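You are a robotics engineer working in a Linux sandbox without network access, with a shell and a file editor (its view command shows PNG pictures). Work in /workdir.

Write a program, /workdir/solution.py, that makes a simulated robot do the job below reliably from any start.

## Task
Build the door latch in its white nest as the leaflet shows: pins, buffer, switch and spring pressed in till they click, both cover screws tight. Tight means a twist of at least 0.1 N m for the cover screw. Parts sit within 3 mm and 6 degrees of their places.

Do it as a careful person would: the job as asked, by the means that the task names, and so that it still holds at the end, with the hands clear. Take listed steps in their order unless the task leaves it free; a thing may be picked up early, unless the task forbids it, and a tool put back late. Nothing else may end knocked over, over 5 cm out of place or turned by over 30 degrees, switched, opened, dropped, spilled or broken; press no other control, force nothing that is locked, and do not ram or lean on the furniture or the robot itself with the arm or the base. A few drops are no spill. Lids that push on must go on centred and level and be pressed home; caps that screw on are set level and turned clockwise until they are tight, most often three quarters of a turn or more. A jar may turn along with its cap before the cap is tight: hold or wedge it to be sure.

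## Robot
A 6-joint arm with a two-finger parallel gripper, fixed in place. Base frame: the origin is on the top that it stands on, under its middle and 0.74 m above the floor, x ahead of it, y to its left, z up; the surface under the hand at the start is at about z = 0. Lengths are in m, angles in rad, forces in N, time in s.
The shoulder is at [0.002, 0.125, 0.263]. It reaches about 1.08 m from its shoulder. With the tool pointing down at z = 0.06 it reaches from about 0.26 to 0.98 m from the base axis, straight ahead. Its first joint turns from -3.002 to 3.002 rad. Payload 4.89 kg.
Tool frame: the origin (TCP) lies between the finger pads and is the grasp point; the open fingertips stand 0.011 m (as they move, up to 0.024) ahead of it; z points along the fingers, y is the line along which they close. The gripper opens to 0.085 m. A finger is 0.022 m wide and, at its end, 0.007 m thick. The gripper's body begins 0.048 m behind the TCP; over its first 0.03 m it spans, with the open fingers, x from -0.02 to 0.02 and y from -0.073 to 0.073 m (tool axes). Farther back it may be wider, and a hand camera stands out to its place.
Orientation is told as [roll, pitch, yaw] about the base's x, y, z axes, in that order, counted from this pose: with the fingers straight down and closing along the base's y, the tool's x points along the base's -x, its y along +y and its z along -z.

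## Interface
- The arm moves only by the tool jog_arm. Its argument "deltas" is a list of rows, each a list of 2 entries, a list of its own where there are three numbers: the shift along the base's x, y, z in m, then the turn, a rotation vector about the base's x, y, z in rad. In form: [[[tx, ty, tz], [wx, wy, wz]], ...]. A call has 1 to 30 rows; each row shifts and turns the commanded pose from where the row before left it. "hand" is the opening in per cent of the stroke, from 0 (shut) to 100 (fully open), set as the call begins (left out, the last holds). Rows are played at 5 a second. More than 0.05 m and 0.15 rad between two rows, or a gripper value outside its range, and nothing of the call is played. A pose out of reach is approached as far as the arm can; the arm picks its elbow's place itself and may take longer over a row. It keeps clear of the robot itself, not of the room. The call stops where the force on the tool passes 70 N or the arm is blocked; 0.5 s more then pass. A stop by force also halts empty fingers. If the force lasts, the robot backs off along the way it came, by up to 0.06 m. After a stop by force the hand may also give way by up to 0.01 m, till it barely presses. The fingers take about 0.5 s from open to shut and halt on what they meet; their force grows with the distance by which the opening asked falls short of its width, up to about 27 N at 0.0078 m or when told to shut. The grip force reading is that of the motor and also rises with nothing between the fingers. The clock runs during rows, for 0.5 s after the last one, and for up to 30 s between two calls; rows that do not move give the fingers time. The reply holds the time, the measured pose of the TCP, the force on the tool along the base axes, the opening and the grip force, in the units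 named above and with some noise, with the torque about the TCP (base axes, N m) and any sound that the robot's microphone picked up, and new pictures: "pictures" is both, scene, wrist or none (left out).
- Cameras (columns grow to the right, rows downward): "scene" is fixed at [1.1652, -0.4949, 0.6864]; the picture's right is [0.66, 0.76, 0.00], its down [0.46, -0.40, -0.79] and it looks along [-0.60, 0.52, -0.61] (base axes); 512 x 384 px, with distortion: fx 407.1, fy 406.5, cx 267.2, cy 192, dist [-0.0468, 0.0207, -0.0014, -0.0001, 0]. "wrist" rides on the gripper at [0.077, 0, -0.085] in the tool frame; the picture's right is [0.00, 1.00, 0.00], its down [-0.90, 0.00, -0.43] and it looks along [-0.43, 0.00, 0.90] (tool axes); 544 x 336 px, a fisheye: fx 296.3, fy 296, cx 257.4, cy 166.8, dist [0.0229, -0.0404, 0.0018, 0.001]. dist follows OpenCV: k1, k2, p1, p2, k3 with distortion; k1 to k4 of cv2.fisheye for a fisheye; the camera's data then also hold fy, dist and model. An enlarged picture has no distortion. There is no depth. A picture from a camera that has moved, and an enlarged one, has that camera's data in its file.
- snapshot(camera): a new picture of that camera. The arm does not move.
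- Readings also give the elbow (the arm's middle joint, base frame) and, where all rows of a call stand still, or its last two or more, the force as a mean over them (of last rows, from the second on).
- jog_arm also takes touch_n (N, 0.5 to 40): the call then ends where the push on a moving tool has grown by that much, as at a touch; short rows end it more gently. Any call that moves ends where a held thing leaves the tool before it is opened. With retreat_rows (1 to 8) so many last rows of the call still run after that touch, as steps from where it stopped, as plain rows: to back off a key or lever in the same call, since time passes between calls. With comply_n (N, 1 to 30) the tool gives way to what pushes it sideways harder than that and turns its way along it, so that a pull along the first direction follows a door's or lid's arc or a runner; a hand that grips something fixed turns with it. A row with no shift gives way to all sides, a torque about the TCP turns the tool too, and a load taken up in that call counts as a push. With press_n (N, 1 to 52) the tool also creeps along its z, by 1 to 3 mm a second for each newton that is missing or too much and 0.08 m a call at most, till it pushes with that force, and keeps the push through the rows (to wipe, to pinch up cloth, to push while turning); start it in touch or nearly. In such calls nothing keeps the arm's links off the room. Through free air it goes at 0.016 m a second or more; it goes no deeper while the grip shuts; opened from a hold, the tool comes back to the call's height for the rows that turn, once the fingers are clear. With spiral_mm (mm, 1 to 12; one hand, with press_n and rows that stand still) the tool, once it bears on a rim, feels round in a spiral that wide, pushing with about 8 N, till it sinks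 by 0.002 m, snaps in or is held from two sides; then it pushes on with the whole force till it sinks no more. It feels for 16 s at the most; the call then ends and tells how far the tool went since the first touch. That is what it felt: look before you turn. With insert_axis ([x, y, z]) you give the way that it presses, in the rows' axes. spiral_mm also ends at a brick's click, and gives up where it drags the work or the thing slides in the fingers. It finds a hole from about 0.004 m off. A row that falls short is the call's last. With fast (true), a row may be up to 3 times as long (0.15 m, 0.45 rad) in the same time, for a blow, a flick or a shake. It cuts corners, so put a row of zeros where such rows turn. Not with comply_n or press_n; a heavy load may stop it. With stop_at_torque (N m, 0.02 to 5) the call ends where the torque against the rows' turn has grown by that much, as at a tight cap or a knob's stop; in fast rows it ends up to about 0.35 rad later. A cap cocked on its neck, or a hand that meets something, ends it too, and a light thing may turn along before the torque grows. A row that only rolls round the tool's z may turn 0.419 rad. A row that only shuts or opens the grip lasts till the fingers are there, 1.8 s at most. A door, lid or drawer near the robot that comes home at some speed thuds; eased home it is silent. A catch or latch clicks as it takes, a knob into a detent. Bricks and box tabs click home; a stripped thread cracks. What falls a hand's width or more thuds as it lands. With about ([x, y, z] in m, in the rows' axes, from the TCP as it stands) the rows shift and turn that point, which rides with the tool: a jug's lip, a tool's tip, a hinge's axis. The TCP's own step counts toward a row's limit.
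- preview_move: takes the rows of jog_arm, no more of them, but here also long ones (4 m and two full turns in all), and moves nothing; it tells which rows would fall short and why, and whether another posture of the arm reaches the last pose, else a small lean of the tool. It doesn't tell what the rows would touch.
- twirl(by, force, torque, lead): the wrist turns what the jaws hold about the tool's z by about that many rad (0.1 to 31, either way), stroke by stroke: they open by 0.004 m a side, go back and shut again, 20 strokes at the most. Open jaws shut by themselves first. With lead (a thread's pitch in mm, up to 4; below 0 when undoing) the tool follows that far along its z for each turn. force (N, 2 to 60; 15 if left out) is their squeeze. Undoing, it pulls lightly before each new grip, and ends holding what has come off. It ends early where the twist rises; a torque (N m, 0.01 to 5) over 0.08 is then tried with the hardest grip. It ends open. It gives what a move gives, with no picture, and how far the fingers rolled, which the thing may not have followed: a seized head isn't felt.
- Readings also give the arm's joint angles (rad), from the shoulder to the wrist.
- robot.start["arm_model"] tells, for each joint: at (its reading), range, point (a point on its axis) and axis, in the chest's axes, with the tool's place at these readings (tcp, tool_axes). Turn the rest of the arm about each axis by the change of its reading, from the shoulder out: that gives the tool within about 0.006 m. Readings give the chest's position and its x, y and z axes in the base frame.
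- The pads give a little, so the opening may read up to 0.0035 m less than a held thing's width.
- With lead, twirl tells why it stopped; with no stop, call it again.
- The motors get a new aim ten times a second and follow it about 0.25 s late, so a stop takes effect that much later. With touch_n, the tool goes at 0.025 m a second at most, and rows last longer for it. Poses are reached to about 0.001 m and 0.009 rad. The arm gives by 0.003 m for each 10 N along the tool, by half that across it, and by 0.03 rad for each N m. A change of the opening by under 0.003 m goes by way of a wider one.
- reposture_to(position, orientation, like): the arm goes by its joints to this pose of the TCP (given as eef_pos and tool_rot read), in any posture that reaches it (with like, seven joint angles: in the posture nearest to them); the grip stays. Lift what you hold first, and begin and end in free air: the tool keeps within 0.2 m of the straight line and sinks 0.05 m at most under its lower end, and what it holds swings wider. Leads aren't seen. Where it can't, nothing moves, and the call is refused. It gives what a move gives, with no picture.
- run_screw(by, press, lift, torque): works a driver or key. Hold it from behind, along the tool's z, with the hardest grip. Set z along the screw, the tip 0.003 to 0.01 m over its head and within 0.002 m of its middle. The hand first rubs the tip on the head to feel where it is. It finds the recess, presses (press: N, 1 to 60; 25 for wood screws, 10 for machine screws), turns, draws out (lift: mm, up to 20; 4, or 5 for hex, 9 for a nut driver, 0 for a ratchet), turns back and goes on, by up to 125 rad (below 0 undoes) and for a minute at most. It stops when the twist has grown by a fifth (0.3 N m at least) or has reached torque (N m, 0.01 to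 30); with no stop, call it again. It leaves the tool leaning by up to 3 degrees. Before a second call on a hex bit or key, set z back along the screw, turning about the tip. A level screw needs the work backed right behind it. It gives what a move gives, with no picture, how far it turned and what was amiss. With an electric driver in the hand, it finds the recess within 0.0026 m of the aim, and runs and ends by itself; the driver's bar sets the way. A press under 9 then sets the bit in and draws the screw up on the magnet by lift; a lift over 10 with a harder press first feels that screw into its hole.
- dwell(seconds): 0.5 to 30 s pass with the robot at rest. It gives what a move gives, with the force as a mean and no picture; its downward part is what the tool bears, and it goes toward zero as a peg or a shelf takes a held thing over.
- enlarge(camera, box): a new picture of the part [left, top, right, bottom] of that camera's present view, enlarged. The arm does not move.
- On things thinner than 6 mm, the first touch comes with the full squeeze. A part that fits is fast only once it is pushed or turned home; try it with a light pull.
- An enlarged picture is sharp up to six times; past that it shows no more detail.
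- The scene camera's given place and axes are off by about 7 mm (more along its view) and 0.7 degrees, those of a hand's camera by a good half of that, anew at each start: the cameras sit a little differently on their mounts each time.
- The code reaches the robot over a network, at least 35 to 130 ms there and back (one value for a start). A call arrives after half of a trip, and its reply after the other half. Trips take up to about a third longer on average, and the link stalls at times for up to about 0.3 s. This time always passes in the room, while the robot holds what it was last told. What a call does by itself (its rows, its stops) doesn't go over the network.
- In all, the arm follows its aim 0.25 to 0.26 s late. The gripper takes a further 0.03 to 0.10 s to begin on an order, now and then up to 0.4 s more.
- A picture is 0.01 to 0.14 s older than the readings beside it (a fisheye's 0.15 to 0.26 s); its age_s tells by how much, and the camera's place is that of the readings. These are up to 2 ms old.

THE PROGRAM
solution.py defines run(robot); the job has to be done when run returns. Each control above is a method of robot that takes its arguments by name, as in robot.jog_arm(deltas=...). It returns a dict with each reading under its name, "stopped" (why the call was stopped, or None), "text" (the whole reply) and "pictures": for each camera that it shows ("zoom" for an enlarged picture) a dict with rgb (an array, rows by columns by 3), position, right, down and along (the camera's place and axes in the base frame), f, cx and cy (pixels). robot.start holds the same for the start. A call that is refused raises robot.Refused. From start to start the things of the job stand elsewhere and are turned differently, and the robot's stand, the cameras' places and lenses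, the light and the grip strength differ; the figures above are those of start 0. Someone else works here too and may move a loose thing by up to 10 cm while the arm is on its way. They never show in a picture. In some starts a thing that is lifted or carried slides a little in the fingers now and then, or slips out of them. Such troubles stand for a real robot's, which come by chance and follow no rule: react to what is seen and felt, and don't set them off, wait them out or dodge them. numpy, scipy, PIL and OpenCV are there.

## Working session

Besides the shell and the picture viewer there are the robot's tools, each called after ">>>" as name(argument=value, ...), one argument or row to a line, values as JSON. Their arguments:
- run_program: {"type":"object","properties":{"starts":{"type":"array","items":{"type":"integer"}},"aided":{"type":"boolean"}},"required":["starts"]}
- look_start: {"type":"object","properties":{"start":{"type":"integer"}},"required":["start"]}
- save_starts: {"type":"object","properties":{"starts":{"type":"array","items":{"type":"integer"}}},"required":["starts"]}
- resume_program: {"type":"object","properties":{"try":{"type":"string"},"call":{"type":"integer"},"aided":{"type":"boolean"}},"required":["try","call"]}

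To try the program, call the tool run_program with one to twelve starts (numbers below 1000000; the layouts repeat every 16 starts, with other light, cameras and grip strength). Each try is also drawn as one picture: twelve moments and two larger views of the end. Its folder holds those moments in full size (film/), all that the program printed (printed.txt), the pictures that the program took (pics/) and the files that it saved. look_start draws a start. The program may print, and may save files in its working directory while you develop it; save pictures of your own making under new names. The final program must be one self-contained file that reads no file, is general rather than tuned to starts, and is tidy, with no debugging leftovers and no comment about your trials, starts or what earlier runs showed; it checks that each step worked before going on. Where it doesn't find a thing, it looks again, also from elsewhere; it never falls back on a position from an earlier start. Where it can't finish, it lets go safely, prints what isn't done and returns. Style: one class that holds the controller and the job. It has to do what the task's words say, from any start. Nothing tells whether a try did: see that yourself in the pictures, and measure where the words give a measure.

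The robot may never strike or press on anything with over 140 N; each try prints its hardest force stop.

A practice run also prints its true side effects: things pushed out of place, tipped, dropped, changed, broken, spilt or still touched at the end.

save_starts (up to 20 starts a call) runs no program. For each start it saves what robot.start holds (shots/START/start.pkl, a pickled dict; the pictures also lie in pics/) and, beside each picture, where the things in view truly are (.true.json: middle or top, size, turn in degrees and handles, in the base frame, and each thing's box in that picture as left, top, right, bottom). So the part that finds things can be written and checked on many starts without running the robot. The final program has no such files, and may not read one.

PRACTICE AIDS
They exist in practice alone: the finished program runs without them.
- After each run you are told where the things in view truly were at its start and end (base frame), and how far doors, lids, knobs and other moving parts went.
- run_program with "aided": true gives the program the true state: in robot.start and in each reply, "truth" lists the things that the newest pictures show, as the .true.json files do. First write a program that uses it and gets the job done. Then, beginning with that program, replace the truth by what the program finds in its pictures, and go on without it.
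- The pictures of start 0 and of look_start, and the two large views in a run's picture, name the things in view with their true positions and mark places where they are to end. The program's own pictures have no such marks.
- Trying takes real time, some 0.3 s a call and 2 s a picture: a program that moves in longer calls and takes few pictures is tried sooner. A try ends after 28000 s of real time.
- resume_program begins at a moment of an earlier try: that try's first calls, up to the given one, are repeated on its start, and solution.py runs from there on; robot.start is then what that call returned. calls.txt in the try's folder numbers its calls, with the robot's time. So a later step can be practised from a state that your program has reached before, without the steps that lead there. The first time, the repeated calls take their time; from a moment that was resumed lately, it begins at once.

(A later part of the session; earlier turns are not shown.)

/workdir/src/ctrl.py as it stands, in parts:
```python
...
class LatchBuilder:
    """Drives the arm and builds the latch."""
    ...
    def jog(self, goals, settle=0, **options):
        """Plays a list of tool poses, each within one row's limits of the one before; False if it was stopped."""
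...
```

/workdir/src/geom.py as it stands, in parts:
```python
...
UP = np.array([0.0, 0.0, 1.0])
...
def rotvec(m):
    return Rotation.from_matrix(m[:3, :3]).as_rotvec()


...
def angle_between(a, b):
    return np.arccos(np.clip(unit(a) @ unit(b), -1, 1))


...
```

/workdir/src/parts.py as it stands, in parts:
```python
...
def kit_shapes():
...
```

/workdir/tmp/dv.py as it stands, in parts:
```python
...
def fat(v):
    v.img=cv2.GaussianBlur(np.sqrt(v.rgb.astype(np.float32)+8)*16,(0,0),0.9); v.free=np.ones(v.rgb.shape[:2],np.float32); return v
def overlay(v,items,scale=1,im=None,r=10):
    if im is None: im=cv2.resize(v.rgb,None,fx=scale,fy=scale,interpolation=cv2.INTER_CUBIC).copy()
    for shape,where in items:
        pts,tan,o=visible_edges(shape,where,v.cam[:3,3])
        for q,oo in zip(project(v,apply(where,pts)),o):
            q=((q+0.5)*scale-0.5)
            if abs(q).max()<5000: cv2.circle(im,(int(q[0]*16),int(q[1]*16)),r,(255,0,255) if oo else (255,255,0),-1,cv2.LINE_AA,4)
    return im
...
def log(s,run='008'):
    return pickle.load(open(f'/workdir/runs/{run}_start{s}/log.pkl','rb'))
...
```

```bash
cd /workdir && for s in 0 3 4 6; do echo == $s; cat runs/009_start$s/trace.txt | cut -c1-420; done; tail -30 runs/009_start0/calls.txt | cut -c1-200
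```

```text
== 0
[1 2s]     jog_arm {'hand': 100.0} | None | joints allow a turn about the tool's z of: [2.618, -3.491] F [-0.9, 0.5, 0.2] T [-0.03, 0.02, -0.03] w 0.085
[2 5s]     jog_arm {'hand': 100.0} | None | mean force: [0.07, -0.29, -0.01] / joints allow a turn about the tool's z of: [2.967, -3.142] F [0.4, -0.1, 0.5] T [-0.03, -0.02, 0.01] w 0.085
[4 10s]     jog_arm {'hand': 100.0} | None | mean force: [-0.4, -0.04, 0.27] / joints allow a turn about the tool's z of: [2.967, -2.967] F [-0.4, -0.1, -0.2] T [0.0, -0.02, 0.02] w 0.085
[6 12s]     jog_arm {'hand': 100.0} | None | mean force: [0.3, -0.02, -0.11] / joints allow a turn about the tool's z of: [2.967, -2.967] F [0.5, -0.2, 0.2] T [0.01, 0.02, 0.0] w 0.085
[8 15s]     jog_arm {'hand': 100.0} | None | mean force: [0.23, -0.16, 0.13] / joints allow a turn about the tool's z of: [2.793, -3.142] F [-0.4, -0.5, -0.9] T [-0.01, 0.0, 0.01] w 0.085
[10 21s]     jog_arm {'hand': 100.0} | None | mean force: [-0.05, 0.19, -0.13] / joints allow a turn about the tool's z of: [0.349, -5.585] F [0.1, -0.2, 0.7] T [-0.04, -0.02, 0.01] w 0.085
[12 24s]     jog_arm {'hand': 100.0} | None | mean force: [-0.12, -0.58, -0.38] / joints allow a turn about the tool's z of: [0.698, -5.236] F [-0.2, -0.2, 0.6] T [0.02, 0.0, 0.0] w 0.085
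[14 29s]     jog_arm {'hand': 100.0} | None | mean force: [-0.17, 0.18, -0.19] / joints allow a turn about the tool's z of: [2.793, -3.142] F [0.7, 0.1, -0.2] T [0.05, 0.03, 0.04] w 0.085
[16 32s]     jog_arm {'hand': 100.0} | None | mean force: [-0.15, -0.04, 0.23] / joints allow a turn about the tool's z of: [2.967, -2.967] F [-0.2, -0.1, 0.1] T [-0.04, -0.01, -0.02] w 0.085
[18 35s]     jog_arm {'hand': 100.0} | None | mean force: [-0.43, -0.09, -0.01] / joints allow a turn about the tool's z of: [2.967, -2.967] F [-0.1, 0.4, -0.4] T [-0.01, 0.02, 0.01] w 0.085
[20 42s]     jog_arm {'hand': 100.0} | None | mean force: [0.24, 0.55, 0.04] / joints allow a turn about the tool's z of: [1.745, -4.189] F [0.0, 0.1, -0.5] T [0.03, -0.01, -0.02] w 0.085
[22 46s]     jog_arm {'hand': 100.0} | None | mean force: [-0.15, 0.16, 0.1] / joints allow a turn about the tool's z of: [2.967, -2.967] F [0.1, 0.5, 0.1] T [0.01, 0.02, 0.0] w 0.085
[24 48s]     jog_arm {'hand': 100.0} | None | mean force: [0.06, -0.68, -0.13] / joints allow a turn about the tool's z of: [3.316, -2.618] F [0.3, 0.2, 0.1] T [-0.01, 0.01, -0.01] w 0.085
[26 52s]     jog_arm {'hand': 100.0} | None | mean force: [0.0, -0.01, 0.17] / joints allow a turn about the tool's z of: [4.712, -1.222] F [0.5, 1.3, -0.3] T [-0.05, 0.02, 0.02] w 0.085
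[27 52s] nest [599.98, 120.09, 0.05] [-0.0, -0.0, -0.1] mount [-3.15, -0.52, -5.13] [-0.0, 0.5, -0.1] frame:0.90 cover:0.75 claw:0.80 pawl:0.79 lever:0.78 switch:0.69 pin:0.63 buffer:0.89 screw:0.56 pin:0.59 spring:0.70(t14) screw:0.55
[27 52s] MARK survey real 178
[28 87s]     jog_arm {'hand': 100.0} | None | mean force: [-0.09, 0.18, -0.17] / joints allow a turn about the tool's z of: [2.967, -2.967] F [-0.3, -0.2, -0.2] T [0.0, 0.0, -0.02] w 0.085
[30 91s]     jog_arm {'hand': 100.0} | None | mean force: [-0.23, 0.18, 0.55] / joints allow a turn about the tool's z of: [2.967, -2.967] F [0.9, 0.8, -0.2] T [-0.01, 0.01, 0.0] w 0.085
[32 96s]     jog_arm {'hand': 100.0} | None | mean force: [0.06, 0.1, -0.34] / joints allow a turn about the tool's z of: [2.967, -2.967] F [-0.2, 0.7, -0.7] T [-0.01, 0.02, 0.0] w 0.085
[34 100s]     jog_arm {'hand': 100.0} | None | mean force: [-0.18, 0.41, 0.21] / joints allow a turn about the tool's z of: [2.967, -2.967] F [-0.4, -0.1, -1.1] T [-0.02, 0.0, 0.03] w 0.085
[36 103s]     jog_arm {'hand': 100.0} | None | mean force: [0.47, 0.24, 0.09] / joints allow a turn about the tool's z of: [2.967, -2.967] F [0.3, 0.3, -0.4] T [0.0, 0.03, -0.01] w 0.085
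[38 106s]     jog_arm {'hand': 100.0} | None | mean force: [0.32, 0.28, 0.3] / joints allow a turn about the tool's z of: [2.793, -3.142] F [0.2, 0.4, 0.7] T [-0.02, 0.01, -0.01] w 0.085
[40 110s]     jog_arm {'hand': 100.0} | None | mean force: [0.62, 0.02, 0.02] / joints allow a turn about the tool's z of: [3.84, -2.094] F [0.2, -0.2, 0.9] T [-0.01, 0.02, 0.01] w 0.085
[42 116s]     jog_arm {'hand': 100.0} | None | mean force: [0.08, -0.06, 0.09] / joints allow a turn about the tool's z of: [0.698, -5.236] F [1.0, 0.2, -0.2] T [0.01, 0.0, -0.01] w 0.085
[44 121s]     jog_arm {'hand': 100.0} | None | mean force: [0.12, 0.42, -0.02] / joints allow a turn about the tool's z of: [2.793, -3.142] F [0.0, 0.8, -0.2] T [0.0, 0.0, -0.02] w 0.085
[46 124s]     jog_arm {'hand': 100.0} | None | mean force: [-0.63, -0.02, -0.12] / joints allow a turn about the tool's z of: [2.967, -2.967] F [0.4, -0.4, -0.1] T [-0.04, -0.05, 0.02] w 0.085
[48 127s]     jog_arm {'hand': 100.0} | None | mean force: [-0.61, 0.19, -0.28] / joints allow a turn about the tool's z of: [2.967, -2.967] F [0.0, 0.1, -0.9] T [-0.03, -0.03, -0.04] w 0.085
[50 148s]     jog_arm {'hand': 100.0} | None | mean force: [0.53, 0.0, -0.15] / joints allow a turn about the tool's z of: [2.967, -2.967] F [-0.5, -0.8, 0.2] T [0.03, -0.01, 0.01] w 0.085
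[52 153s]     jog_arm {'hand': 100.0} | None | mean force: [-0.69, 0.22, 0.2] / joints allow a turn about the tool's z of: [2.967, -2.967] F [-0.8, 0.5, -0.1] T [-0.02, 0.02, 0.01] w 0.085
[54 156s]     jog_arm {'hand': 100.0} | None | mean force: [0.67, -0.31, 0.02] / joints allow a turn about the tool's z of: [2.967, -2.967] F [-0.2, 1.2, -0.6] T [0.01, -0.03, 0.02] w 0.085
[56 159s]     jog_arm {'hand': 100.0} | None | mean force: [0.59, 0.0, 0.0] / joints allow a turn about the tool's z of: [2.793, -3.142] F [-0.3, 0.2, 0.5] T [0.02, -0.02, -0.03] w 0.085
[58 164s]     jog_arm {'hand': 100.0} | None | mean force: [0.11, -0.03, 0.08] / joints allow a turn about the tool's z of: [4.712, -1.222] F [0.4, 0.1, 0.4] T [0.01, -0.03, 0.02] w 0.085
[60 169s]     jog_arm {'hand': 100.0} | None | mean force: [0.07, 0.11, -0.19] / joints allow a turn about the tool's z of: [2.793, -3.316] F [-0.6, 0.2, -0.6] T [0.0, 0.02, 0.0] w 0.085
[62 172s]     jog_arm {'hand': 100.0} | None | mean force: [-0.33, -0.31, 0.04] / joints allow a turn about the tool's z of: [3.142, -2.793] F [1.0, -0.6, 0.3] T [0.01, -0.03, 0.01] w 0.085
[64 176s]     jog_arm {'hand': 100.0} | None | mean force: [0.0, -0.08, -0.04] / joints allow a turn about the tool's z of: [1.92, -4.014] F [0.5, 0.8, -0.7] T [0.0, 0.01, -0.03] w 0.085
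[66 179s]     jog_arm {'hand': 100.0} | None | mean force: [-0.33, 0.09, -0.23] / joints allow a turn about the tool's z of: [2.967, -3.142] F [-0.7, -0.7, 0.2] T [-0.04, 0.01, -0.03] w 0.085
[68 182s]     jog_arm {'hand': 100.0} | None | mean force: [-0.36, -0.24, -0.06] / joints allow a turn about the tool's z of: [2.967, -2.967] F [0.1, -0.4, 0.6] T [0.02, -0.01, 0.0] w 0.085
[70 187s]     jog_arm {'hand': 100.0} | None | mean force: [-0.23, -0.09, -0.27] / joints allow a turn about the tool's z of: [0.698, -5.236] F [0.5, 0.4, 0.8] T [0.01, 0.0, 0.01] w 0.085
[72 190s]     jog_arm {'hand': 100.0} | None | mean force: [-0.16, -0.13, -0.06] / joints allow a turn about the tool's z of: [1.92, -4.014] F [0.3, 0.6, -1.4] T [0.0, 0.01, 0.02] w 0.085
[74 194s]     jog_arm {'hand': 100.0} | None | mean force: [0.28, -0.03, -0.14] / joints allow a turn about the tool's z of: [2.967, -2.967] F [-0.5, 0.5, 0.6] T [-0.01, 0.01, -0.03] w 0.085
[76 197s]     jog_arm {'hand': 100.0} | None | mean force: [0.48, -0.02, 0.16] / joints allow a turn about the tool's z of: [2.967, -3.142] F [-0.7, -0.8, -0.5] T [-0.02, 0.01, 0.0] w 0.085
[78 200s]     jog_arm {'hand': 100.0} | None | mean force: [0.4, -0.23, -0.3] / joints allow a turn about the tool's z of: [1.92, -4.014] F [-1.1, -0.3, 0.1] T [-0.02, 0.01, 0.02] w 0.085
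[80 205s]     jog_arm {'hand': 100.0} | None | mean force: [0.25, 0.07, 0.0] / joints allow a turn about the tool's z of: [3.142, -2.793] F [0.4, 0.2, -0.6] T [-0.01, 0.01, 0.02] w 0.085
[82 238s]     jog_arm {'hand': 100.0} | None | mean force: [-0.33, 0.04, -0.27] / joints allow a turn about the tool's z of: [2.967, -2.967] F [0.0, 0.3, 0.0] T [-0.02, -0.04, 0.0] w 0.085
[83 238s] Traceback (most recent call last):
  File "solution.py", line 1338, in run
    b.tag=kind; part=b.find(kind); say('found',kind,fmt(part.where),b.world())
                     ~~~~~~^^^^^^
  File "solution.py", line 1212, in find
    raise Unfinished(f"no {kind} was found")
<run_path>.Unfinished: no frame was found

== 3
[1 2s]     jog_arm {'hand': 100.0} | None | joints allow a turn about the tool's z of: [2.094, -3.84] F [-0.2, 0.0, 0.3] T [-0.04, 0.02, -0.01] w 0.0854
[2 5s]     jog_arm {'hand': 100.0} | None | mean force: [0.14, -0.37, -0.03] / joints allow a turn about the tool's z of: [2.967, -3.142] F [-0.3, -0.9, 0.1] T [-0.01, -0.02, -0.01] w 0.0854
[4 9s]     jog_arm {'hand': 100.0} | None | mean force: [-0.55, 0.14, -0.04] / joints allow a turn about the tool's z of: [2.967, -2.967] F [0.0, 0.8, 0.4] T [0.0, 0.03, -0.02] w 0.0854
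[6 12s]     jog_arm {'hand': 100.0} | None | mean force: [0.47, -0.45, -0.1] / joints allow a turn about the tool's z of: [2.967, -2.967] F [0.0, -0.6, -0.4] T [0.0, 0.01, -0.02] w 0.0854
[8 16s]     jog_arm {'hand': 100.0} | None | mean force: [0.48, 0.08, 0.24] / joints allow a turn about the tool's z of: [2.793, -3.142] F [-0.5, -0.5, -0.2] T [-0.01, 0.01, 0.04] w 0.0854
[10 20s]     jog_arm {'hand': 100.0} | None | mean force: [-0.19, 0.0, 0.05] / joints allow a turn about the tool's z of: [1.222, -4.887] F [0.5, -0.3, -0.9] T [-0.02, 0.02, 0.01] w 0.0854
[12 23s]     jog_arm {'hand': 100.0} | None | mean force: [-0.08, -0.11, -0.06] / joints allow a turn about the tool's z of: [1.92, -4.189] F [-0.3, 0.3, 0.3] T [0.04, 0.06, -0.01] w 0.0854
[14 27s]     jog_arm {'hand': 100.0} | None | mean force: [-0.21, -0.16, -0.24] / joints allow a turn about the tool's z of: [2.967, -3.142] F [-1.0, -0.6, 0.1] T [-0.02, 0.02, 0.01] w 0.0854
[16 30s]     jog_arm {'hand': 100.0} | None | mean force: [-0.54, -0.05, 0.05] / joints allow a turn about the tool's z of: [2.967, -2.967] F [0.5, 0.5, 0.2] T [0.0, 0.0, 0.0] w 0.0854
[18 33s]     jog_arm {'hand': 100.0} | None | mean force: [-0.92, -0.16, 0.02] / joints allow a turn about the tool's z of: [0.524, -1.571] F [-0.5, -0.1, -0.1] T [-0.03, 0.01, -0.01] w 0.0854
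[20 40s]     jog_arm {'hand': 100.0} | None | mean force: [0.6, 0.04, -0.11] / joints allow a turn about the tool's z of: [1.92, -4.189] F [-0.2, 0.6, -1.2] T [0.01, -0.01, 0.03] w 0.0854
[22 44s]     jog_arm {'hand': 100.0} | None | mean force: [-0.21, 0.18, 0.13] / joints allow a turn about the tool's z of: [3.142, -2.967] F [0.4, 0.0, -0.2] T [-0.01, -0.02, -0.02] w 0.0854
[24 47s]     jog_arm {'hand': 100.0} | None | mean force: [0.23, -0.29, -0.16] / joints allow a turn about the tool's z of: [3.491, -2.618] F [0.5, 0.9, -0.5] T [-0.01, -0.02, 0.02] w 0.0854
[26 51s]     jog_arm {'hand': 100.0} | None | mean force: [-0.1, 0.2, -0.11] / joints allow a turn about the tool's z of: [4.887, -1.222] F [-0.5, -0.2, 0.6] T [0.03, 0.0, -0.02] w 0.0854
[27 51s] nest [500.24, 270.18, 0.13] [-0.0, 0.0, -0.0] mount [6.34, 0.53, -2.41] [-0.5, 0.3, -0.0] frame:0.83 cover:0.79 claw:0.79 pawl:0.98 lever:0.88 screw:0.30(t131) switch:0.74 pin:0.72 screw:0.48 pin:0.56 spring:0.81(t14) buffer:0.89 pin:0.47 buffer:0.30(t34)
[27 51s] MARK survey real 163
[28 86s]     jog_arm {'hand': 100.0} | None | mean force: [-0.08, -0.2, -0.08] / joints allow a turn about the tool's z of: [3.142, -2.967] F [-0.8, 0.0, -0.7] T [-0.02, -0.02, -0.05] w 0.0854
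[30 89s]     jog_arm {'hand': 100.0} | None | mean force: [-0.2, 0.07, 0.5] / joints allow a turn about the tool's z of: [3.142, -2.967] F [0.3, 0.2, 0.3] T [0.0, 0.0, -0.03] w 0.0854
[32 94s]     jog_arm {'hand': 100.0} | None | mean force: [0.14, -0.16, -0.58] / joints allow a turn about the tool's z of: [3.142, -2.967] F [-0.7, -0.6, -0.2] T [-0.01, 0.01, 0.02] w 0.0854
[34 98s]     jog_arm {'hand': 100.0} | None | mean force: [-0.41, 0.28, 0.2] / joints allow a turn about the tool's z of: [2.967, -2.967] F [0.5, -0.7, 0.1] T [0.04, -0.02, 0.03] w 0.0854
[36 102s]     jog_arm {'hand': 100.0} | None | mean force: [0.27, -0.18, -0.14] / joints allow a turn about the tool's z of: [2.967, -2.967] F [0.1, 0.3, 0.0] T [0.03, -0.03, -0.02] w 0.0854
[38 105s]     jog_arm {'hand': 100.0} | None | mean force: [0.4, 0.12, 0.17] / joints allow a turn about the tool's z of: [2.793, -3.142] F [-0.6, 0.4, 0.0] T [-0.05, 0.01, -0.03] w 0.0854
[40 109s]     jog_arm {'hand': 100.0} | None | mean force: [-0.06, -0.24, -0.1] / joints allow a turn about the tool's z of: [1.222, -4.887] F [-0.7, -0.1, 1.6] T [0.0, 0.04, -0.03] w 0.0854
[42 113s]     jog_arm {'hand': 100.0} | None | mean force: [-0.08, -0.56, -0.15] / joints allow a turn about the tool's z of: [1.92, -4.189] F [0.0, -0.4, -0.2] T [-0.01, 0.0, 0.01] w 0.0854
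[44 116s]     jog_arm {'hand': 100.0} | None | mean force: [-0.17, -0.02, 0.14] / joints allow a turn about the tool's z of: [2.967, -3.142] F [0.8, 0.3, -0.7] T [0.01, -0.01, 0.02] w 0.0854
[46 119s]     jog_arm {'hand': 100.0} | None | mean force: [-0.71, 0.0, -0.13] / joints allow a turn about the tool's z of: [2.967, -2.967] F [-0.3, 0.4, 0.9] T [-0.01, 0.01, -0.02] w 0.0854
[48 122s]     jog_arm {'hand': 100.0} | None | mean force: [-0.51, -0.07, -0.02] / joints allow a turn about the tool's z of: [2.967, -2.967] F [0.9, -0.4, 0.0] T [0.03, 0.04, -0.02] w 0.0854
[50 151s]     jog_arm {'hand': 100.0} | None | mean force: [0.34, -0.21, -0.24] / joints allow a turn about the tool's z of: [3.142, -2.967] F [0.0, 0.8, -0.3] T [0.01, 0.0, 0.02] w 0.0854
[52 156s]     jog_arm {'hand': 100.0} | None | mean force: [-0.43, 0.52, 0.04] / joints allow a turn about the tool's z of: [2.967, -2.967] F [-0.3, 0.3, -0.8] T [0.0, 0.01, -0.02] w 0.0854
[54 160s]     jog_arm {'hand': 100.0} | None | mean force: [0.42, -0.28, -0.13] / joints allow a turn about the tool's z of: [2.967, -2.967] F [-0.1, -1.1, 0.1] T [0.03, -0.02, 0.03] w 0.0854
[56 163s]     jog_arm {'hand': 100.0} | None | mean force: [0.33, -0.14, 0.17] / joints allow a turn about the tool's z of: [2.793, -3.142] F [0.0, 0.5, 1.1] T [-0.04, 0.0, 0.05] w 0.0854
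[58 167s]     jog_arm {'hand': 100.0} | None | mean force: [0.19, 0.16, 0.09] / joints allow a turn about the tool's z of: [1.396, -4.538] F [-0.6, -0.6, 0.3] T [0.02, 0.01, -0.01] w 0.0854
[60 172s]     jog_arm {'hand': 100.0} | None | mean force: [-0.06, -0.22, -0.01] / joints allow a turn about the tool's z of: [3.142, -2.793] F [-0.2, 0.7, -0.9] T [-0.02, -0.01, -0.01] w 0.0854
[62 178s]     jog_arm {'hand': 100.0} | None | mean force: [-0.33, -0.05, 0.13] / joints allow a turn about the tool's z of: [0.349, -5.585] F [-0.2, -0.5, -0.3] T [0.03, 0.0, -0.02] w 0.0854
[64 183s]     jog_arm {'hand': 100.0} | None | mean force: [0.06, 0.07, 0.19] / joints allow a turn about the tool's z of: [2.793, -3.142] F [0.6, 0.2, -0.2] T [0.01, 0.0, -0.01] w 0.0854
< truncated lines 90-148 >
...z of: [3.142, -2.793] F [-0.1, 0.0, -0.1] T [-0.01, 0.01, 0.01] w 0.0852
[55 165s]     jog_arm {'hand': 100.0} | None | out of reach, approached as far as the arm can: row 3 (row 3: the arm would meet the robot's body; short by 0.018 m and 0.122 rad) / joints allow a turn about the tool's z of: [3.142, -2.793] F [0.5, -0.5, 0.7] T [0.0, 0.01, 0.0] w 0.0852
[56 166s]     jog_arm {'hand': 100.0} | None | out of reach, approached as far as the arm can: row 3 (row 3: the arm would meet the robot's body; short by 0.012 m and 0.122 rad) / joints allow a turn about the tool's z of: [3.142, -2.793] F [0.7, -0.1, -0.4] T [-0.02, 0.02, 0.0] w 0.0852
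[57 167s]     jog_arm {'hand': 100.0} | None | out of reach, approached as far as the arm can: row 3 (row 3: the arm would meet the robot's body; short by 0.008 m and 0.122 rad) / joints allow a turn about the tool's z of: [3.142, -2.793] F [0.2, -0.3, -0.1] T [0.03, 0.04, -0.04] w 0.0852
[58 168s]     jog_arm {'hand': 100.0} | None | out of reach, approached as far as the arm can: row 3 (row 3: the arm would meet the robot's body; short by 0.008 m and 0.14 rad) / joints allow a turn about the tool's z of: [3.142, -2.793] F [0.4, -0.5, -0.8] T [-0.03, 0.0, 0.02] w 0.0852
[59 169s]     jog_arm {'hand': 100.0} | None | out of reach, approached as far as the arm can: row 3 (row 3: the arm would meet the robot's body; short by 0.011 m and 0.14 rad) / joints allow a turn about the tool's z of: [3.142, -2.793] F [-0.3, -0.1, 0.5] T [-0.01, 0.0, -0.01] w 0.0852
[60 172s]     jog_arm {'hand': 100.0} | None | mean force: [0.55, -0.34, -0.03] / joints allow a turn about the tool's z of: [2.967, -2.967] F [-0.6, 0.1, -0.4] T [-0.02, 0.0, 0.05] w 0.0852
[62 175s]     jog_arm {'hand': 100.0} | None | mean force: [0.62, -0.15, 0.05] / joints allow a turn about the tool's z of: [2.967, -3.142] F [-0.4, 1.0, -0.6] T [-0.03, 0.0, -0.02] w 0.0852
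[64 179s]     jog_arm {'hand': 100.0} | None | mean force: [0.22, -0.34, 0.04] / joints allow a turn about the tool's z of: [4.189, -1.745] F [0.2, 1.4, 0.3] T [-0.01, -0.02, 0.03] w 0.0852
[66 182s]     jog_arm {'hand': 100.0} | None | mean force: [0.12, -0.04, 0.14] / joints allow a turn about the tool's z of: [3.142, -2.793] F [0.3, 0.1, -0.6] T [-0.01, 0.01, -0.01] w 0.0852
[68 185s]     jog_arm {'hand': 100.0} | None | mean force: [0.04, -0.2, -0.03] / joints allow a turn about the tool's z of: [3.142, -2.793] F [-0.2, 0.5, 0.6] T [0.01, 0.0, 0.01] w 0.0852
[70 189s]     jog_arm {'hand': 100.0} | None | mean force: [-0.26, 0.04, -0.06] / joints allow a turn about the tool's z of: [1.92, -4.189] F [0.1, 0.2, 0.0] T [0.0, -0.05, 0.0] w 0.0852
[72 193s]     jog_arm {'hand': 100.0} | None | mean force: [-0.06, -0.41, 0.08] / joints allow a turn about the tool's z of: [2.967, -3.142] F [-0.2, 0.4, 0.6] T [0.02, -0.02, -0.04] w 0.0852
[74 196s]     jog_arm {'hand': 100.0} | None | mean force: [-0.6, -0.19, -0.2] / joints allow a turn about the tool's z of: [3.142, -2.967] F [0.6, 0.2, -0.3] T [0.01, 0.0, 0.02] w 0.0852
[76 200s]     jog_arm {'hand': 100.0} | None | mean force: [-0.24, 0.01, -0.42] / joints allow a turn about the tool's z of: [0.873, -5.061] F [-0.4, -0.2, 0.4] T [-0.01, -0.01, 0.03] w 0.0852
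[78 204s]     jog_arm {'hand': 100.0} | None | mean force: [-0.76, -0.47, -0.02] / joints allow a turn about the tool's z of: [2.618, -3.316] F [-0.5, -0.3, -0.6] T [-0.06, -0.03, 0.01] w 0.0852
[80 208s]     jog_arm {'hand': 100.0} | None | mean force: [0.51, -0.26, 0.07] / joints allow a turn about the tool's z of: [2.967, -2.967] F [-0.2, -0.4, 0.4] T [0.01, 0.02, 0.0] w 0.0852
[82 210s]     jog_arm {'hand': 100.0} | None | mean force: [0.3, 0.17, 0.04] / joints allow a turn about the tool's z of: [2.967, -3.142] F [0.3, -0.8, 0.0] T [-0.01, -0.02, -0.01] w 0.0852
[84 214s]     jog_arm {'hand': 100.0} | None | mean force: [0.32, 0.1, 0.08] / joints allow a turn about the tool's z of: [1.92, -4.189] F [-0.5, 0.2, -0.4] T [0.0, 0.0, -0.01] w 0.0852
[86 218s]     jog_arm {'hand': 100.0} | None | mean force: [0.3, 0.07, 0.0] / joints allow a turn about the tool's z of: [3.142, -2.793] F [-0.6, 0.8, 0.1] T [-0.04, 0.0, -0.04] w 0.0852
[88 252s]     jog_arm {'hand': 100.0} | None | mean force: [-0.64, 0.09, -0.1] / joints allow a turn about the tool's z of: [2.967, -2.967] F [0.9, 0.4, -0.2] T [0.06, 0.01, 0.01] w 0.0852
[89 252s] Traceback (most recent call last):
  File "solution.py", line 1338, in run
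    b.tag=kind; part=b.find(kind); say('found',kind,fmt(part.where),b.world())
                     ~~~~~~^^^^^^
  File "solution.py", line 1212, in find
    raise Unfinished(f"no {kind} was found")
<run_path>.Unfinished: no frame was found

== 6
[1 2s]     jog_arm {'hand': 100.0} | None | joints allow a turn about the tool's z of: [3.665, -2.269] F [-0.6, 0.3, 0.1] T [-0.01, 0.0, -0.03] w 0.0853
[2 6s]     jog_arm {'hand': 100.0} | None | mean force: [-0.3, 0.28, 0.17] / joints allow a turn about the tool's z of: [2.967, -3.142] F [-0.3, 0.6, 0.2] T [-0.01, 0.02, 0.02] w 0.0853
[4 10s]     jog_arm {'hand': 100.0} | None | mean force: [-0.25, -0.08, -0.11] / joints allow a turn about the tool's z of: [2.967, -2.967] F [-0.6, 1.0, -0.5] T [0.02, 0.02, 0.01] w 0.0853
[6 13s]     jog_arm {'hand': 100.0} | None | mean force: [0.58, -0.35, -0.08] / joints allow a turn about the tool's z of: [2.967, -2.967] F [-0.2, -0.2, 0.1] T [-0.03, 0.01, -0.01] w 0.0853
[8 16s]     jog_arm {'hand': 100.0} | None | mean force: [0.34, 0.03, 0.33] / joints allow a turn about the tool's z of: [2.793, -3.142] F [-0.2, 0.0, -1.0] T [0.0, 0.0, 0.01] w 0.0853
[10 22s]     jog_arm {'hand': 100.0} | None | mean force: [0.08, -0.19, -0.18] / joints allow a turn about the tool's z of: [0.349, -5.585] F [1.0, -0.1, 0.3] T [0.01, -0.03, 0.0] w 0.0853
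[12 25s]     jog_arm {'hand': 100.0} | None | mean force: [-0.13, -0.54, -0.2] / joints allow a turn about the tool's z of: [1.571, -4.538] F [0.7, 0.0, 0.3] T [0.04, 0.01, 0.01] w 0.0853
[14 29s]     jog_arm {'hand': 100.0} | None | mean force: [-0.4, -0.19, 0.01] / joints allow a turn about the tool's z of: [2.967, -3.142] F [0.6, -0.7, -0.1] T [-0.02, -0.02, 0.02] w 0.0853
[16 32s]     jog_arm {'hand': 100.0} | None | mean force: [-0.47, 0.09, 0.15] / joints allow a turn about the tool's z of: [2.967, -2.967] F [-0.2, 0.1, 0.4] T [0.0, -0.01, 0.06] w 0.0853
[18 34s]     jog_arm {'hand': 100.0} | None | mean force: [-0.49, -0.16, -0.22] / joints allow a turn about the tool's z of: [3.142, -2.967] F [-0.5, 0.3, -0.4] T [-0.01, 0.02, -0.03] w 0.0853
[20 42s]     jog_arm {'hand': 100.0} | None | mean force: [0.5, 0.17, -0.01] / joints allow a turn about the tool's z of: [1.92, -4.189] F [0.0, 0.4, -1.1] T [-0.02, 0.01, 0.0] w 0.0853
[22 45s]     jog_arm {'hand': 100.0} | None | mean force: [-0.03, 0.14, -0.14] / joints allow a turn about the tool's z of: [2.967, -2.967] F [0.6, -0.3, 0.4] T [-0.01, -0.02, 0.0] w 0.0853
[24 48s]     jog_arm {'hand': 100.0} | None | mean force: [-0.04, -0.45, -0.01] / joints allow a turn about the tool's z of: [3.316, -2.618] F [-0.1, -0.1, -0.2] T [-0.02, 0.0, -0.02] w 0.0853
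[26 52s]     jog_arm {'hand': 100.0} | None | mean force: [0.05, 0.26, 0.03] / joints allow a turn about the tool's z of: [4.712, -1.222] F [-0.1, -0.3, -0.1] T [0.02, 0.01, 0.0] w 0.0853
[27 52s] nest [549.83, 220.17, 0.07] [-0.0, -0.0, 0.0] mount [-4.21, 1.96, 4.37] [0.1, 0.2, -0.0] frame:0.90 cover:0.70 claw:0.83 pawl:0.71 lever:0.87 pin:0.33 screw:0.43(t77) screw:0.57(t77) screw:0.52(t77) screw:0.49 screw:0.56(t131) screw:0.51 screw:0.41(t77) pin:0.73 screw:0.43(t77) switch:0.74 pin:0.51 buffer:0.88 pin:0.66 spring:0.78(t14) buffer:0.53(t127) pin:0.49 screw:0.51(t77) screw:0.61(t180) buffer:0.45(t
[27 52s] MARK survey real 181
[28 89s]     jog_arm {'hand': 100.0} | None | mean force: [0.06, -0.04, 0.34] / joints allow a turn about the tool's z of: [1.222, -4.712] F [-0.6, -0.2, -0.7] T [0.0, 0.0, -0.01] w 0.0853
[30 94s]     jog_arm {'hand': 100.0} | None | mean force: [-0.22, 0.22, 0.01] / joints allow a turn about the tool's z of: [2.967, -2.967] F [-0.2, 0.2, -0.2] T [-0.02, 0.0, -0.01] w 0.0853
[32 99s]     jog_arm {'hand': 100.0} | None | mean force: [0.05, -0.14, -0.31] / joints allow a turn about the tool's z of: [1.222, -4.712] F [0.6, 0.2, 0.3] T [0.0, 0.01, 0.01] w 0.0853
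[34 106s]     jog_arm {'hand': 100.0} | None | mean force: [-0.32, -0.01, 0.03] / joints allow a turn about the tool's z of: [2.967, -2.967] F [0.9, 0.1, 0.6] T [0.01, 0.01, -0.02] w 0.0853
[36 109s]     jog_arm {'hand': 100.0} | None | mean force: [0.16, -0.36, 0.16] / joints allow a turn about the tool's z of: [2.967, -3.142] F [0.6, -0.2, 0.5] T [0.03, 0.0, 0.0] w 0.0853
[38 112s]     jog_arm {'hand': 100.0} | None | mean force: [0.25, -0.44, 0.34] / joints allow a turn about the tool's z of: [2.793, -3.142] F [0.6, -1.2, -0.9] T [-0.01, -0.01, -0.03] w 0.0853
[40 118s]     jog_arm {'hand': 100.0} | None | mean force: [0.03, 0.11, -0.12] / joints allow a turn about the tool's z of: [0.349, -5.585] F [1.0, 0.1, -0.2] T [-0.01, -0.02, 0.01] w 0.0853
[42 121s]     jog_arm {'hand': 100.0} | None | mean force: [0.09, -0.32, 0.0] / joints allow a turn about the tool's z of: [1.222, -4.887] F [0.2, 0.1, -0.2] T [0.02, 0.0, -0.01] w 0.0853
[44 125s]     jog_arm {'hand': 100.0} | None | mean force: [-0.28, 0.04, -0.11] / joints allow a turn about the tool's z of: [2.793, -3.142] F [-0.2, 0.6, -0.5] T [0.02, -0.01, 0.02] w 0.0853
[46 128s]     jog_arm {'hand': 100.0} | None | mean force: [-0.56, -0.17, -0.19] / joints allow a turn about the tool's z of: [2.967, -2.967] F [-0.8, -0.3, -0.5] T [-0.04, -0.01, 0.0] w 0.0853
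[48 131s]     jog_arm {'hand': 100.0} | None | mean force: [-0.4, -0.27, -0.1] / joints allow a turn about the tool's z of: [3.142, -2.967] F [0.0, -0.2, 0.1] T [0.02, -0.02, 0.01] w 0.0853
[50 162s]     jog_arm {'hand': 100.0} | None | mean force: [0.2, 0.12, -0.18] / joints allow a turn about the tool's z of: [1.222, -4.712] F [0.0, 0.0, 0.0] T [-0.01, -0.01, 0.01] w 0.0853
[52 168s]     jog_arm {'hand': 100.0} | None | mean force: [-0.21, 0.03, 0.06] / joints allow a turn about the tool's z of: [2.967, -2.967] F [0.6, 0.5, -1.0] T [-0.01, 0.02, 0.01] w 0.0853
[54 171s]     jog_arm {'hand': 100.0} | None | mean force: [0.42, -0.03, 0.12] / joints allow a turn about the tool's z of: [2.967, -2.967] F [-0.3, -0.1, 0.3] T [-0.01, -0.02, 0.01] w 0.0853
[56 174s]     jog_arm {'hand': 100.0} | None | mean force: [0.44, -0.39, -0.13] / joints allow a turn about the tool's z of: [2.793, -3.142] F [0.1, -0.4, 0.2] T [0.01, -0.02, 0.01] w 0.0853
[58 179s]     jog_arm {'hand': 100.0} | None | mean force: [-0.03, 0.0, 0.2] / joints allow a turn about the tool's z of: [4.887, -1.222] F [-0.1, 0.8, 0.3] T [0.01, -0.05, 0.0] w 0.0853
[60 184s]     jog_arm {'hand': 100.0} | None | mean force: [0.13, -0.22, 0.24] / joints allow a turn about the tool's z of: [2.793, -3.316] F [0.4, 0.1, 0.7] T [-0.01, 0.0, 0.02] w 0.0853
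[62 187s]     jog_arm {'hand': 100.0} | None | mean force: [-0.14, -0.44, -0.19] / joints allow a turn about the tool's z of: [3.142, -2.793] F [0.7, -0.3, 0.3] T [0.01, 0.01, -0.04] w 0.0853
[64 190s]     jog_arm {'hand': 100.0} | None | mean force: [-0.1, 0.09, -0.11] / joints allow a turn about the tool's z of: [2.269, -3.84] F [-0.2, 1.0, 0.6] T [0.02, -0.01, 0.03] w 0.0853
[66 194s]     jog_arm {'hand': 100.0} | None | mean force: [-0.37, -0.17, 0.04] / joints allow a turn about the tool's z of: [2.967, -3.142] F [0.3, 0.5, 0.0] T [-0.01, -0.01, -0.02] w 0.0853
[68 197s]     jog_arm {'hand': 100.0} | None | mean force: [-0.22, 0.15, -0.26] / joints allow a turn about the tool's z of: [2.967, -2.967] F [0.5, 0.4, -0.4] T [0.0, 0.05, 0.0] w 0.0853
[70 199s]     jog_arm {'hand': 100.0} | None | out of reach, approached as far as the arm can: row 7 (row 7: the arm would meet the robot's body; short by 0.023 m and 0.035 rad) / joints allow a turn about the tool's z of: [2.967, -2.967] F [-0.1, 0.4, 0.0] T [0.01, 0.01, -0.01] w 0.0853
[71 200s]     jog_arm {'hand': 100.0} | None | out of reach, approached as far as the arm can: row 3 (row 3: the arm would meet the robot's body; short by 0.028 m and 0.122 rad) / joints allow a turn about the tool's z of: [2.967, -2.967] F [0.0, 0.9, 0.3] T [0.01, -0.02, -0.01] w 0.0853
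[72 201s]     jog_arm {'hand': 100.0} | None | out of reach, approached as far as the arm can: row 3 (row 3: the arm would meet the robot's body; short by 0.015 m and 0.105 rad) / joints allow a turn about the tool's z of: [2.967, -2.967] F [0.1, 0.5, -0.5] T [0.01, 0.01, -0.01] w 0.0853
[73 204s]     jog_arm {'hand': 100.0} | None | mean force: [-0.09, 0.05, 0.05] / joints allow a turn about the tool's z of: [2.618, -3.316] F [-0.1, -0.2, 0.0] T [-0.02, 0.0, 0.01] w 0.0853
[75 209s]     jog_arm {'hand': 100.0} | None | mean force: [-0.04, -0.18, -0.17] / joints allow a turn about the tool's z of: [1.047, -5.061] F [0.0, 0.3, 0.1] T [0.04, 0.02, 0.01] w 0.0853
[77 213s]     jog_arm {'hand': 100.0} | None | mean force: [0.3, -0.29, 0.06] / joints allow a turn about the tool's z of: [3.142, -2.967] F [0.5, -0.6, -0.3] T [-0.01, -0.03, 0.01] w 0.0853
[79 216s]     jog_arm {'hand': 100.0} | None | mean force: [0.3, -0.01, -0.01] / joints allow a turn about the tool's z of: [2.967, -3.142] F [-0.6, 0.6, 0.6] T [0.0, 0.03, 0.01] w 0.0853
[81 219s]     jog_arm {'hand': 100.0} | None | mean force: [0.6, 0.13, 0.09] / joints allow a turn about the tool's z of: [2.793, -3.142] F [-0.5, 0.7, -0.2] T [-0.02, -0.01, -0.04] w 0.0853
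[83 225s]     jog_arm {'hand': 100.0} | None | mean force: [0.18, 0.08, 0.03] / joints allow a turn about the tool's z of: [5.934, 0.0] F [0.3, -0.5, -0.4] T [-0.04, 0.0, 0.0] w 0.0853
[85 262s]     jog_arm {'hand': 100.0} | None | joints allow a turn about the tool's z of: [1.571, -4.363] F [0.5, -0.3, 0.7] T [0.0, -0.01, 0.01] w 0.0853
[86 264s]     jog_arm {'hand': 100.0} | None | mean force: [-0.17, 0.0, -0.09] / joints allow a turn about the tool's z of: [1.222, -4.712] F [-0.1, 1.0, -0.3] T [0.03, 0.0, 0.01] w 0.0853
[87 264s] Traceback (most recent call last):
  File "solution.py", line 1338, in run
    b.tag=kind; part=b.find(kind); say('found',kind,fmt(part.where),b.world())
                     ~~~~~~^^^^^^
  File "solution.py", line 1212, in find
    raise Unfinished(f"no {kind} was found")
<run_path>.Unfinished: no frame was found

54 156.0 s jog_arm
55 156.1 s enlarge
56 158.9 s jog_arm
57 159.0 s enlarge
58 163.7 s jog_arm
59 163.7 s enlarge
60 168.7 s jog_arm
61 168.8 s enlarge
62 171.8 s jog_arm
63 171.8 s enlarge
64 175.7 s jog_arm
65 175.7 s enlarge
66 179.2 s jog_arm
67 179.3 s enlarge
68 182.2 s jog_arm
69 182.2 s enlarge
70 186.8 s jog_arm
71 186.9 s enlarge
72 189.9 s jog_arm
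73 189.9 s enlarge
74 194.2 s jog_arm
75 194.3 s enlarge
76 197.2 s jog_arm
77 197.2 s enlarge
78 200.5 s jog_arm
79 200.6 s enlarge
80 204.6 s jog_arm
81 204.6 s enlarge
82 238.5 s jog_arm
83 238.6 s enlarge
```

```bash
cd /workdir && cat > src/dev.py <<'EOF'
import pickle,time,traceback,os
class Spy:
    def __init__(s,robot):
        s.r=robot; s.start=robot.start; s.Refused=robot.Refused; s.n=0; s.f=open('trace.txt','w'); s.truth=robot.start.get('truth'); s.clock=0; s.calls=[]
    def say(s,*a):
        s.f.write(f'[{s.n} {s.clock:.0f}s] '+' '.join(str(x) for x in a)+'\n'); s.f.flush()
    def __getattr__(s,name):
        def call(**k):
            r=getattr(s.r,name)(**k); s.n+=1; s.clock=r.get('clock',s.clock)
            if r.get('truth'): s.truth=r['truth']
            skip=('clock','eef_pos','tool_rot','ft_force','torque','width','grasp_force','joint angles','elbow','chest','mean force','joints allow')
            extra=[l for l in r['text'].split('\n') if l and not l.startswith(skip)] if name not in('enlarge','snapshot') else []
            s.calls.append((s.n,name,k,{a:b for a,b in r.items() if a not in('pictures','truth')}))
            if extra or r.get('stopped'): s.say('   ',name,{a:(round(b,2) if isinstance(b,float) else b) for a,b in k.items() if a not in('deltas','hand')},'|',' / '.join(extra)[:300],'F',r.get('ft_force'),'w',r.get('width'))
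            return r
        return call
def fmt(m):
    return ' '.join(f'{x:.2f}' for x in m[:3,3])+' /'+' '.join(f'{x:.1f}' for x in np.degrees(rotvec(m)))+';'
class Dev(LatchBuilder):
    def __init__(s,robot):
        s.spy=Spy(robot); s.say=s.spy.say; s.views=[]; s.t0=time.time(); s.tag=''; s.marks={}
        s.resumed='arm_model' not in robot.start or robot.start.get('clock',0)>1
        if s.resumed:
            L=pickle.load(open(RESUME[0],'rb')); s.spy.start=L['start']; s.spy.n=RESUME[1]
        LatchBuilder.__init__(s,s.spy)
        if s.resumed:
            S=L['marks'][RESUME[1]]
            for k,v in pickle.loads(S['all']).items(): setattr(s,k,v)
            for t in [*s.fixed.values(),*s.loose,*s.built]+([s.held] if s.held else []): t.shape=s.shapes[t.kind]
            s.jog([],settle=1)
    def look(s,*a,**k):
        v=LatchBuilder.look(s,*a,**k)
        s.views.append(dict(n=s.spy.n,tag=s.tag,jpg=cv2.imencode('.png',v.rgb)[1],cam=v.cam,tool=v.tool,f=v.f,c=v.c,width=s.held.width if s.held else s.width,truth=s.spy.truth,held=s.held and (s.held.kind,s.held.where.copy())))
        return v
    def state(s):
        things=[*s.fixed.values(),*s.loose,*s.built]+([s.held] if s.held else [])
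        for t in things: t.shape=None
        blob=pickle.dumps({k:v for k,v in vars(s).items() if k not in('spy','say','views','t0','marks','robot','shapes','rests','reply','resumed','hand_picture')})
        for t in things: t.shape=s.shapes[t.kind]
        return dict(all=blob,mount=s.mount,given=s.given_mount,arm=s.arm,grey=s.grey,fixed={k:t.where for k,t in s.fixed.items()},loose=[(t.kind,t.where,t.agreement,t.sure) for t in s.loose],built=[(t.kind,t.where) for t in s.built],n=s.spy.n)
    def mark(s,name):
        s.marks[s.spy.n]=s.state(); s.say('MARK',name,f'real {time.time()-s.t0:.0f} cpu {time.process_time():.0f}')
    def save(s):
        pickle.dump(dict(views=s.views,marks=s.marks,state=s.state(),start=s.robot.start,calls=s.spy.calls),open('log.pkl','wb'))
    def world(s):
        return ' '.join(f"{t.kind}:{t.agreement:.2f}{'!' if t.sure else ''}"+(f"(t{np.degrees(angle_between(t.where[:3,2],UP)):.0f})" if t.where[2,2]<0.99 else '') for t in s.loose)
EOF
cat >> tmp/dv.py <<'EOF'
def views(L):
    out=[]
    for d in L['views']:
        v=Bag(rgb=cv2.imdecode(d['jpg'],1),model=None,dist=None,screens=[],**{k:d[k] for k in d if k!='jpg'}); out.append(fat(v))
    return out
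def rl(name):
    import glob
    return pickle.load(open(glob.glob(f'/workdir/runs/{name}*/log.pkl')[0],'rb'))
EOF
cat tmp/tile.py; cat > tmp/v1.py <<'EOF'
from dv import *
L=rl('009_start6'); S=L['marks'][27]; V=views(L)[:9]; sh=kit_shapes()
for v in V: v.cam=v.tool@S['mount']
ims=[overlay(v,[(sh[k],w) for k,w,a,s in S['loose']],r=6) for v in V[1:9]]
from PIL import Image
Image.fromarray(np.vstack([np.hstack(ims[:3]),np.hstack(ims[3:6]),np.hstack(ims[6:8]+[V[0].rgb])])).save('/workdir/tmp/a.png')
EOF
cd tmp && python3 v1.py
```

```text
import pickle,sys,numpy as np
from PIL import Image, ImageDraw
def tile(ims,cols,out,names=None):
    w=max(i.shape[1] for i in ims); h=max(i.shape[0] for i in ims)
    rows=(len(ims)+cols-1)//cols
    M=Image.new('RGB',(w*cols,h*rows))
    for k,i in enumerate(ims):
        im=Image.fromarray(np.ascontiguousarray(i))
        if names: ImageDraw.Draw(im).text((4,4),str(names[k]),fill=(255,255,0))
        M.paste(im,((k%cols)*w,(k//cols)*h))
    M.save(out)
```

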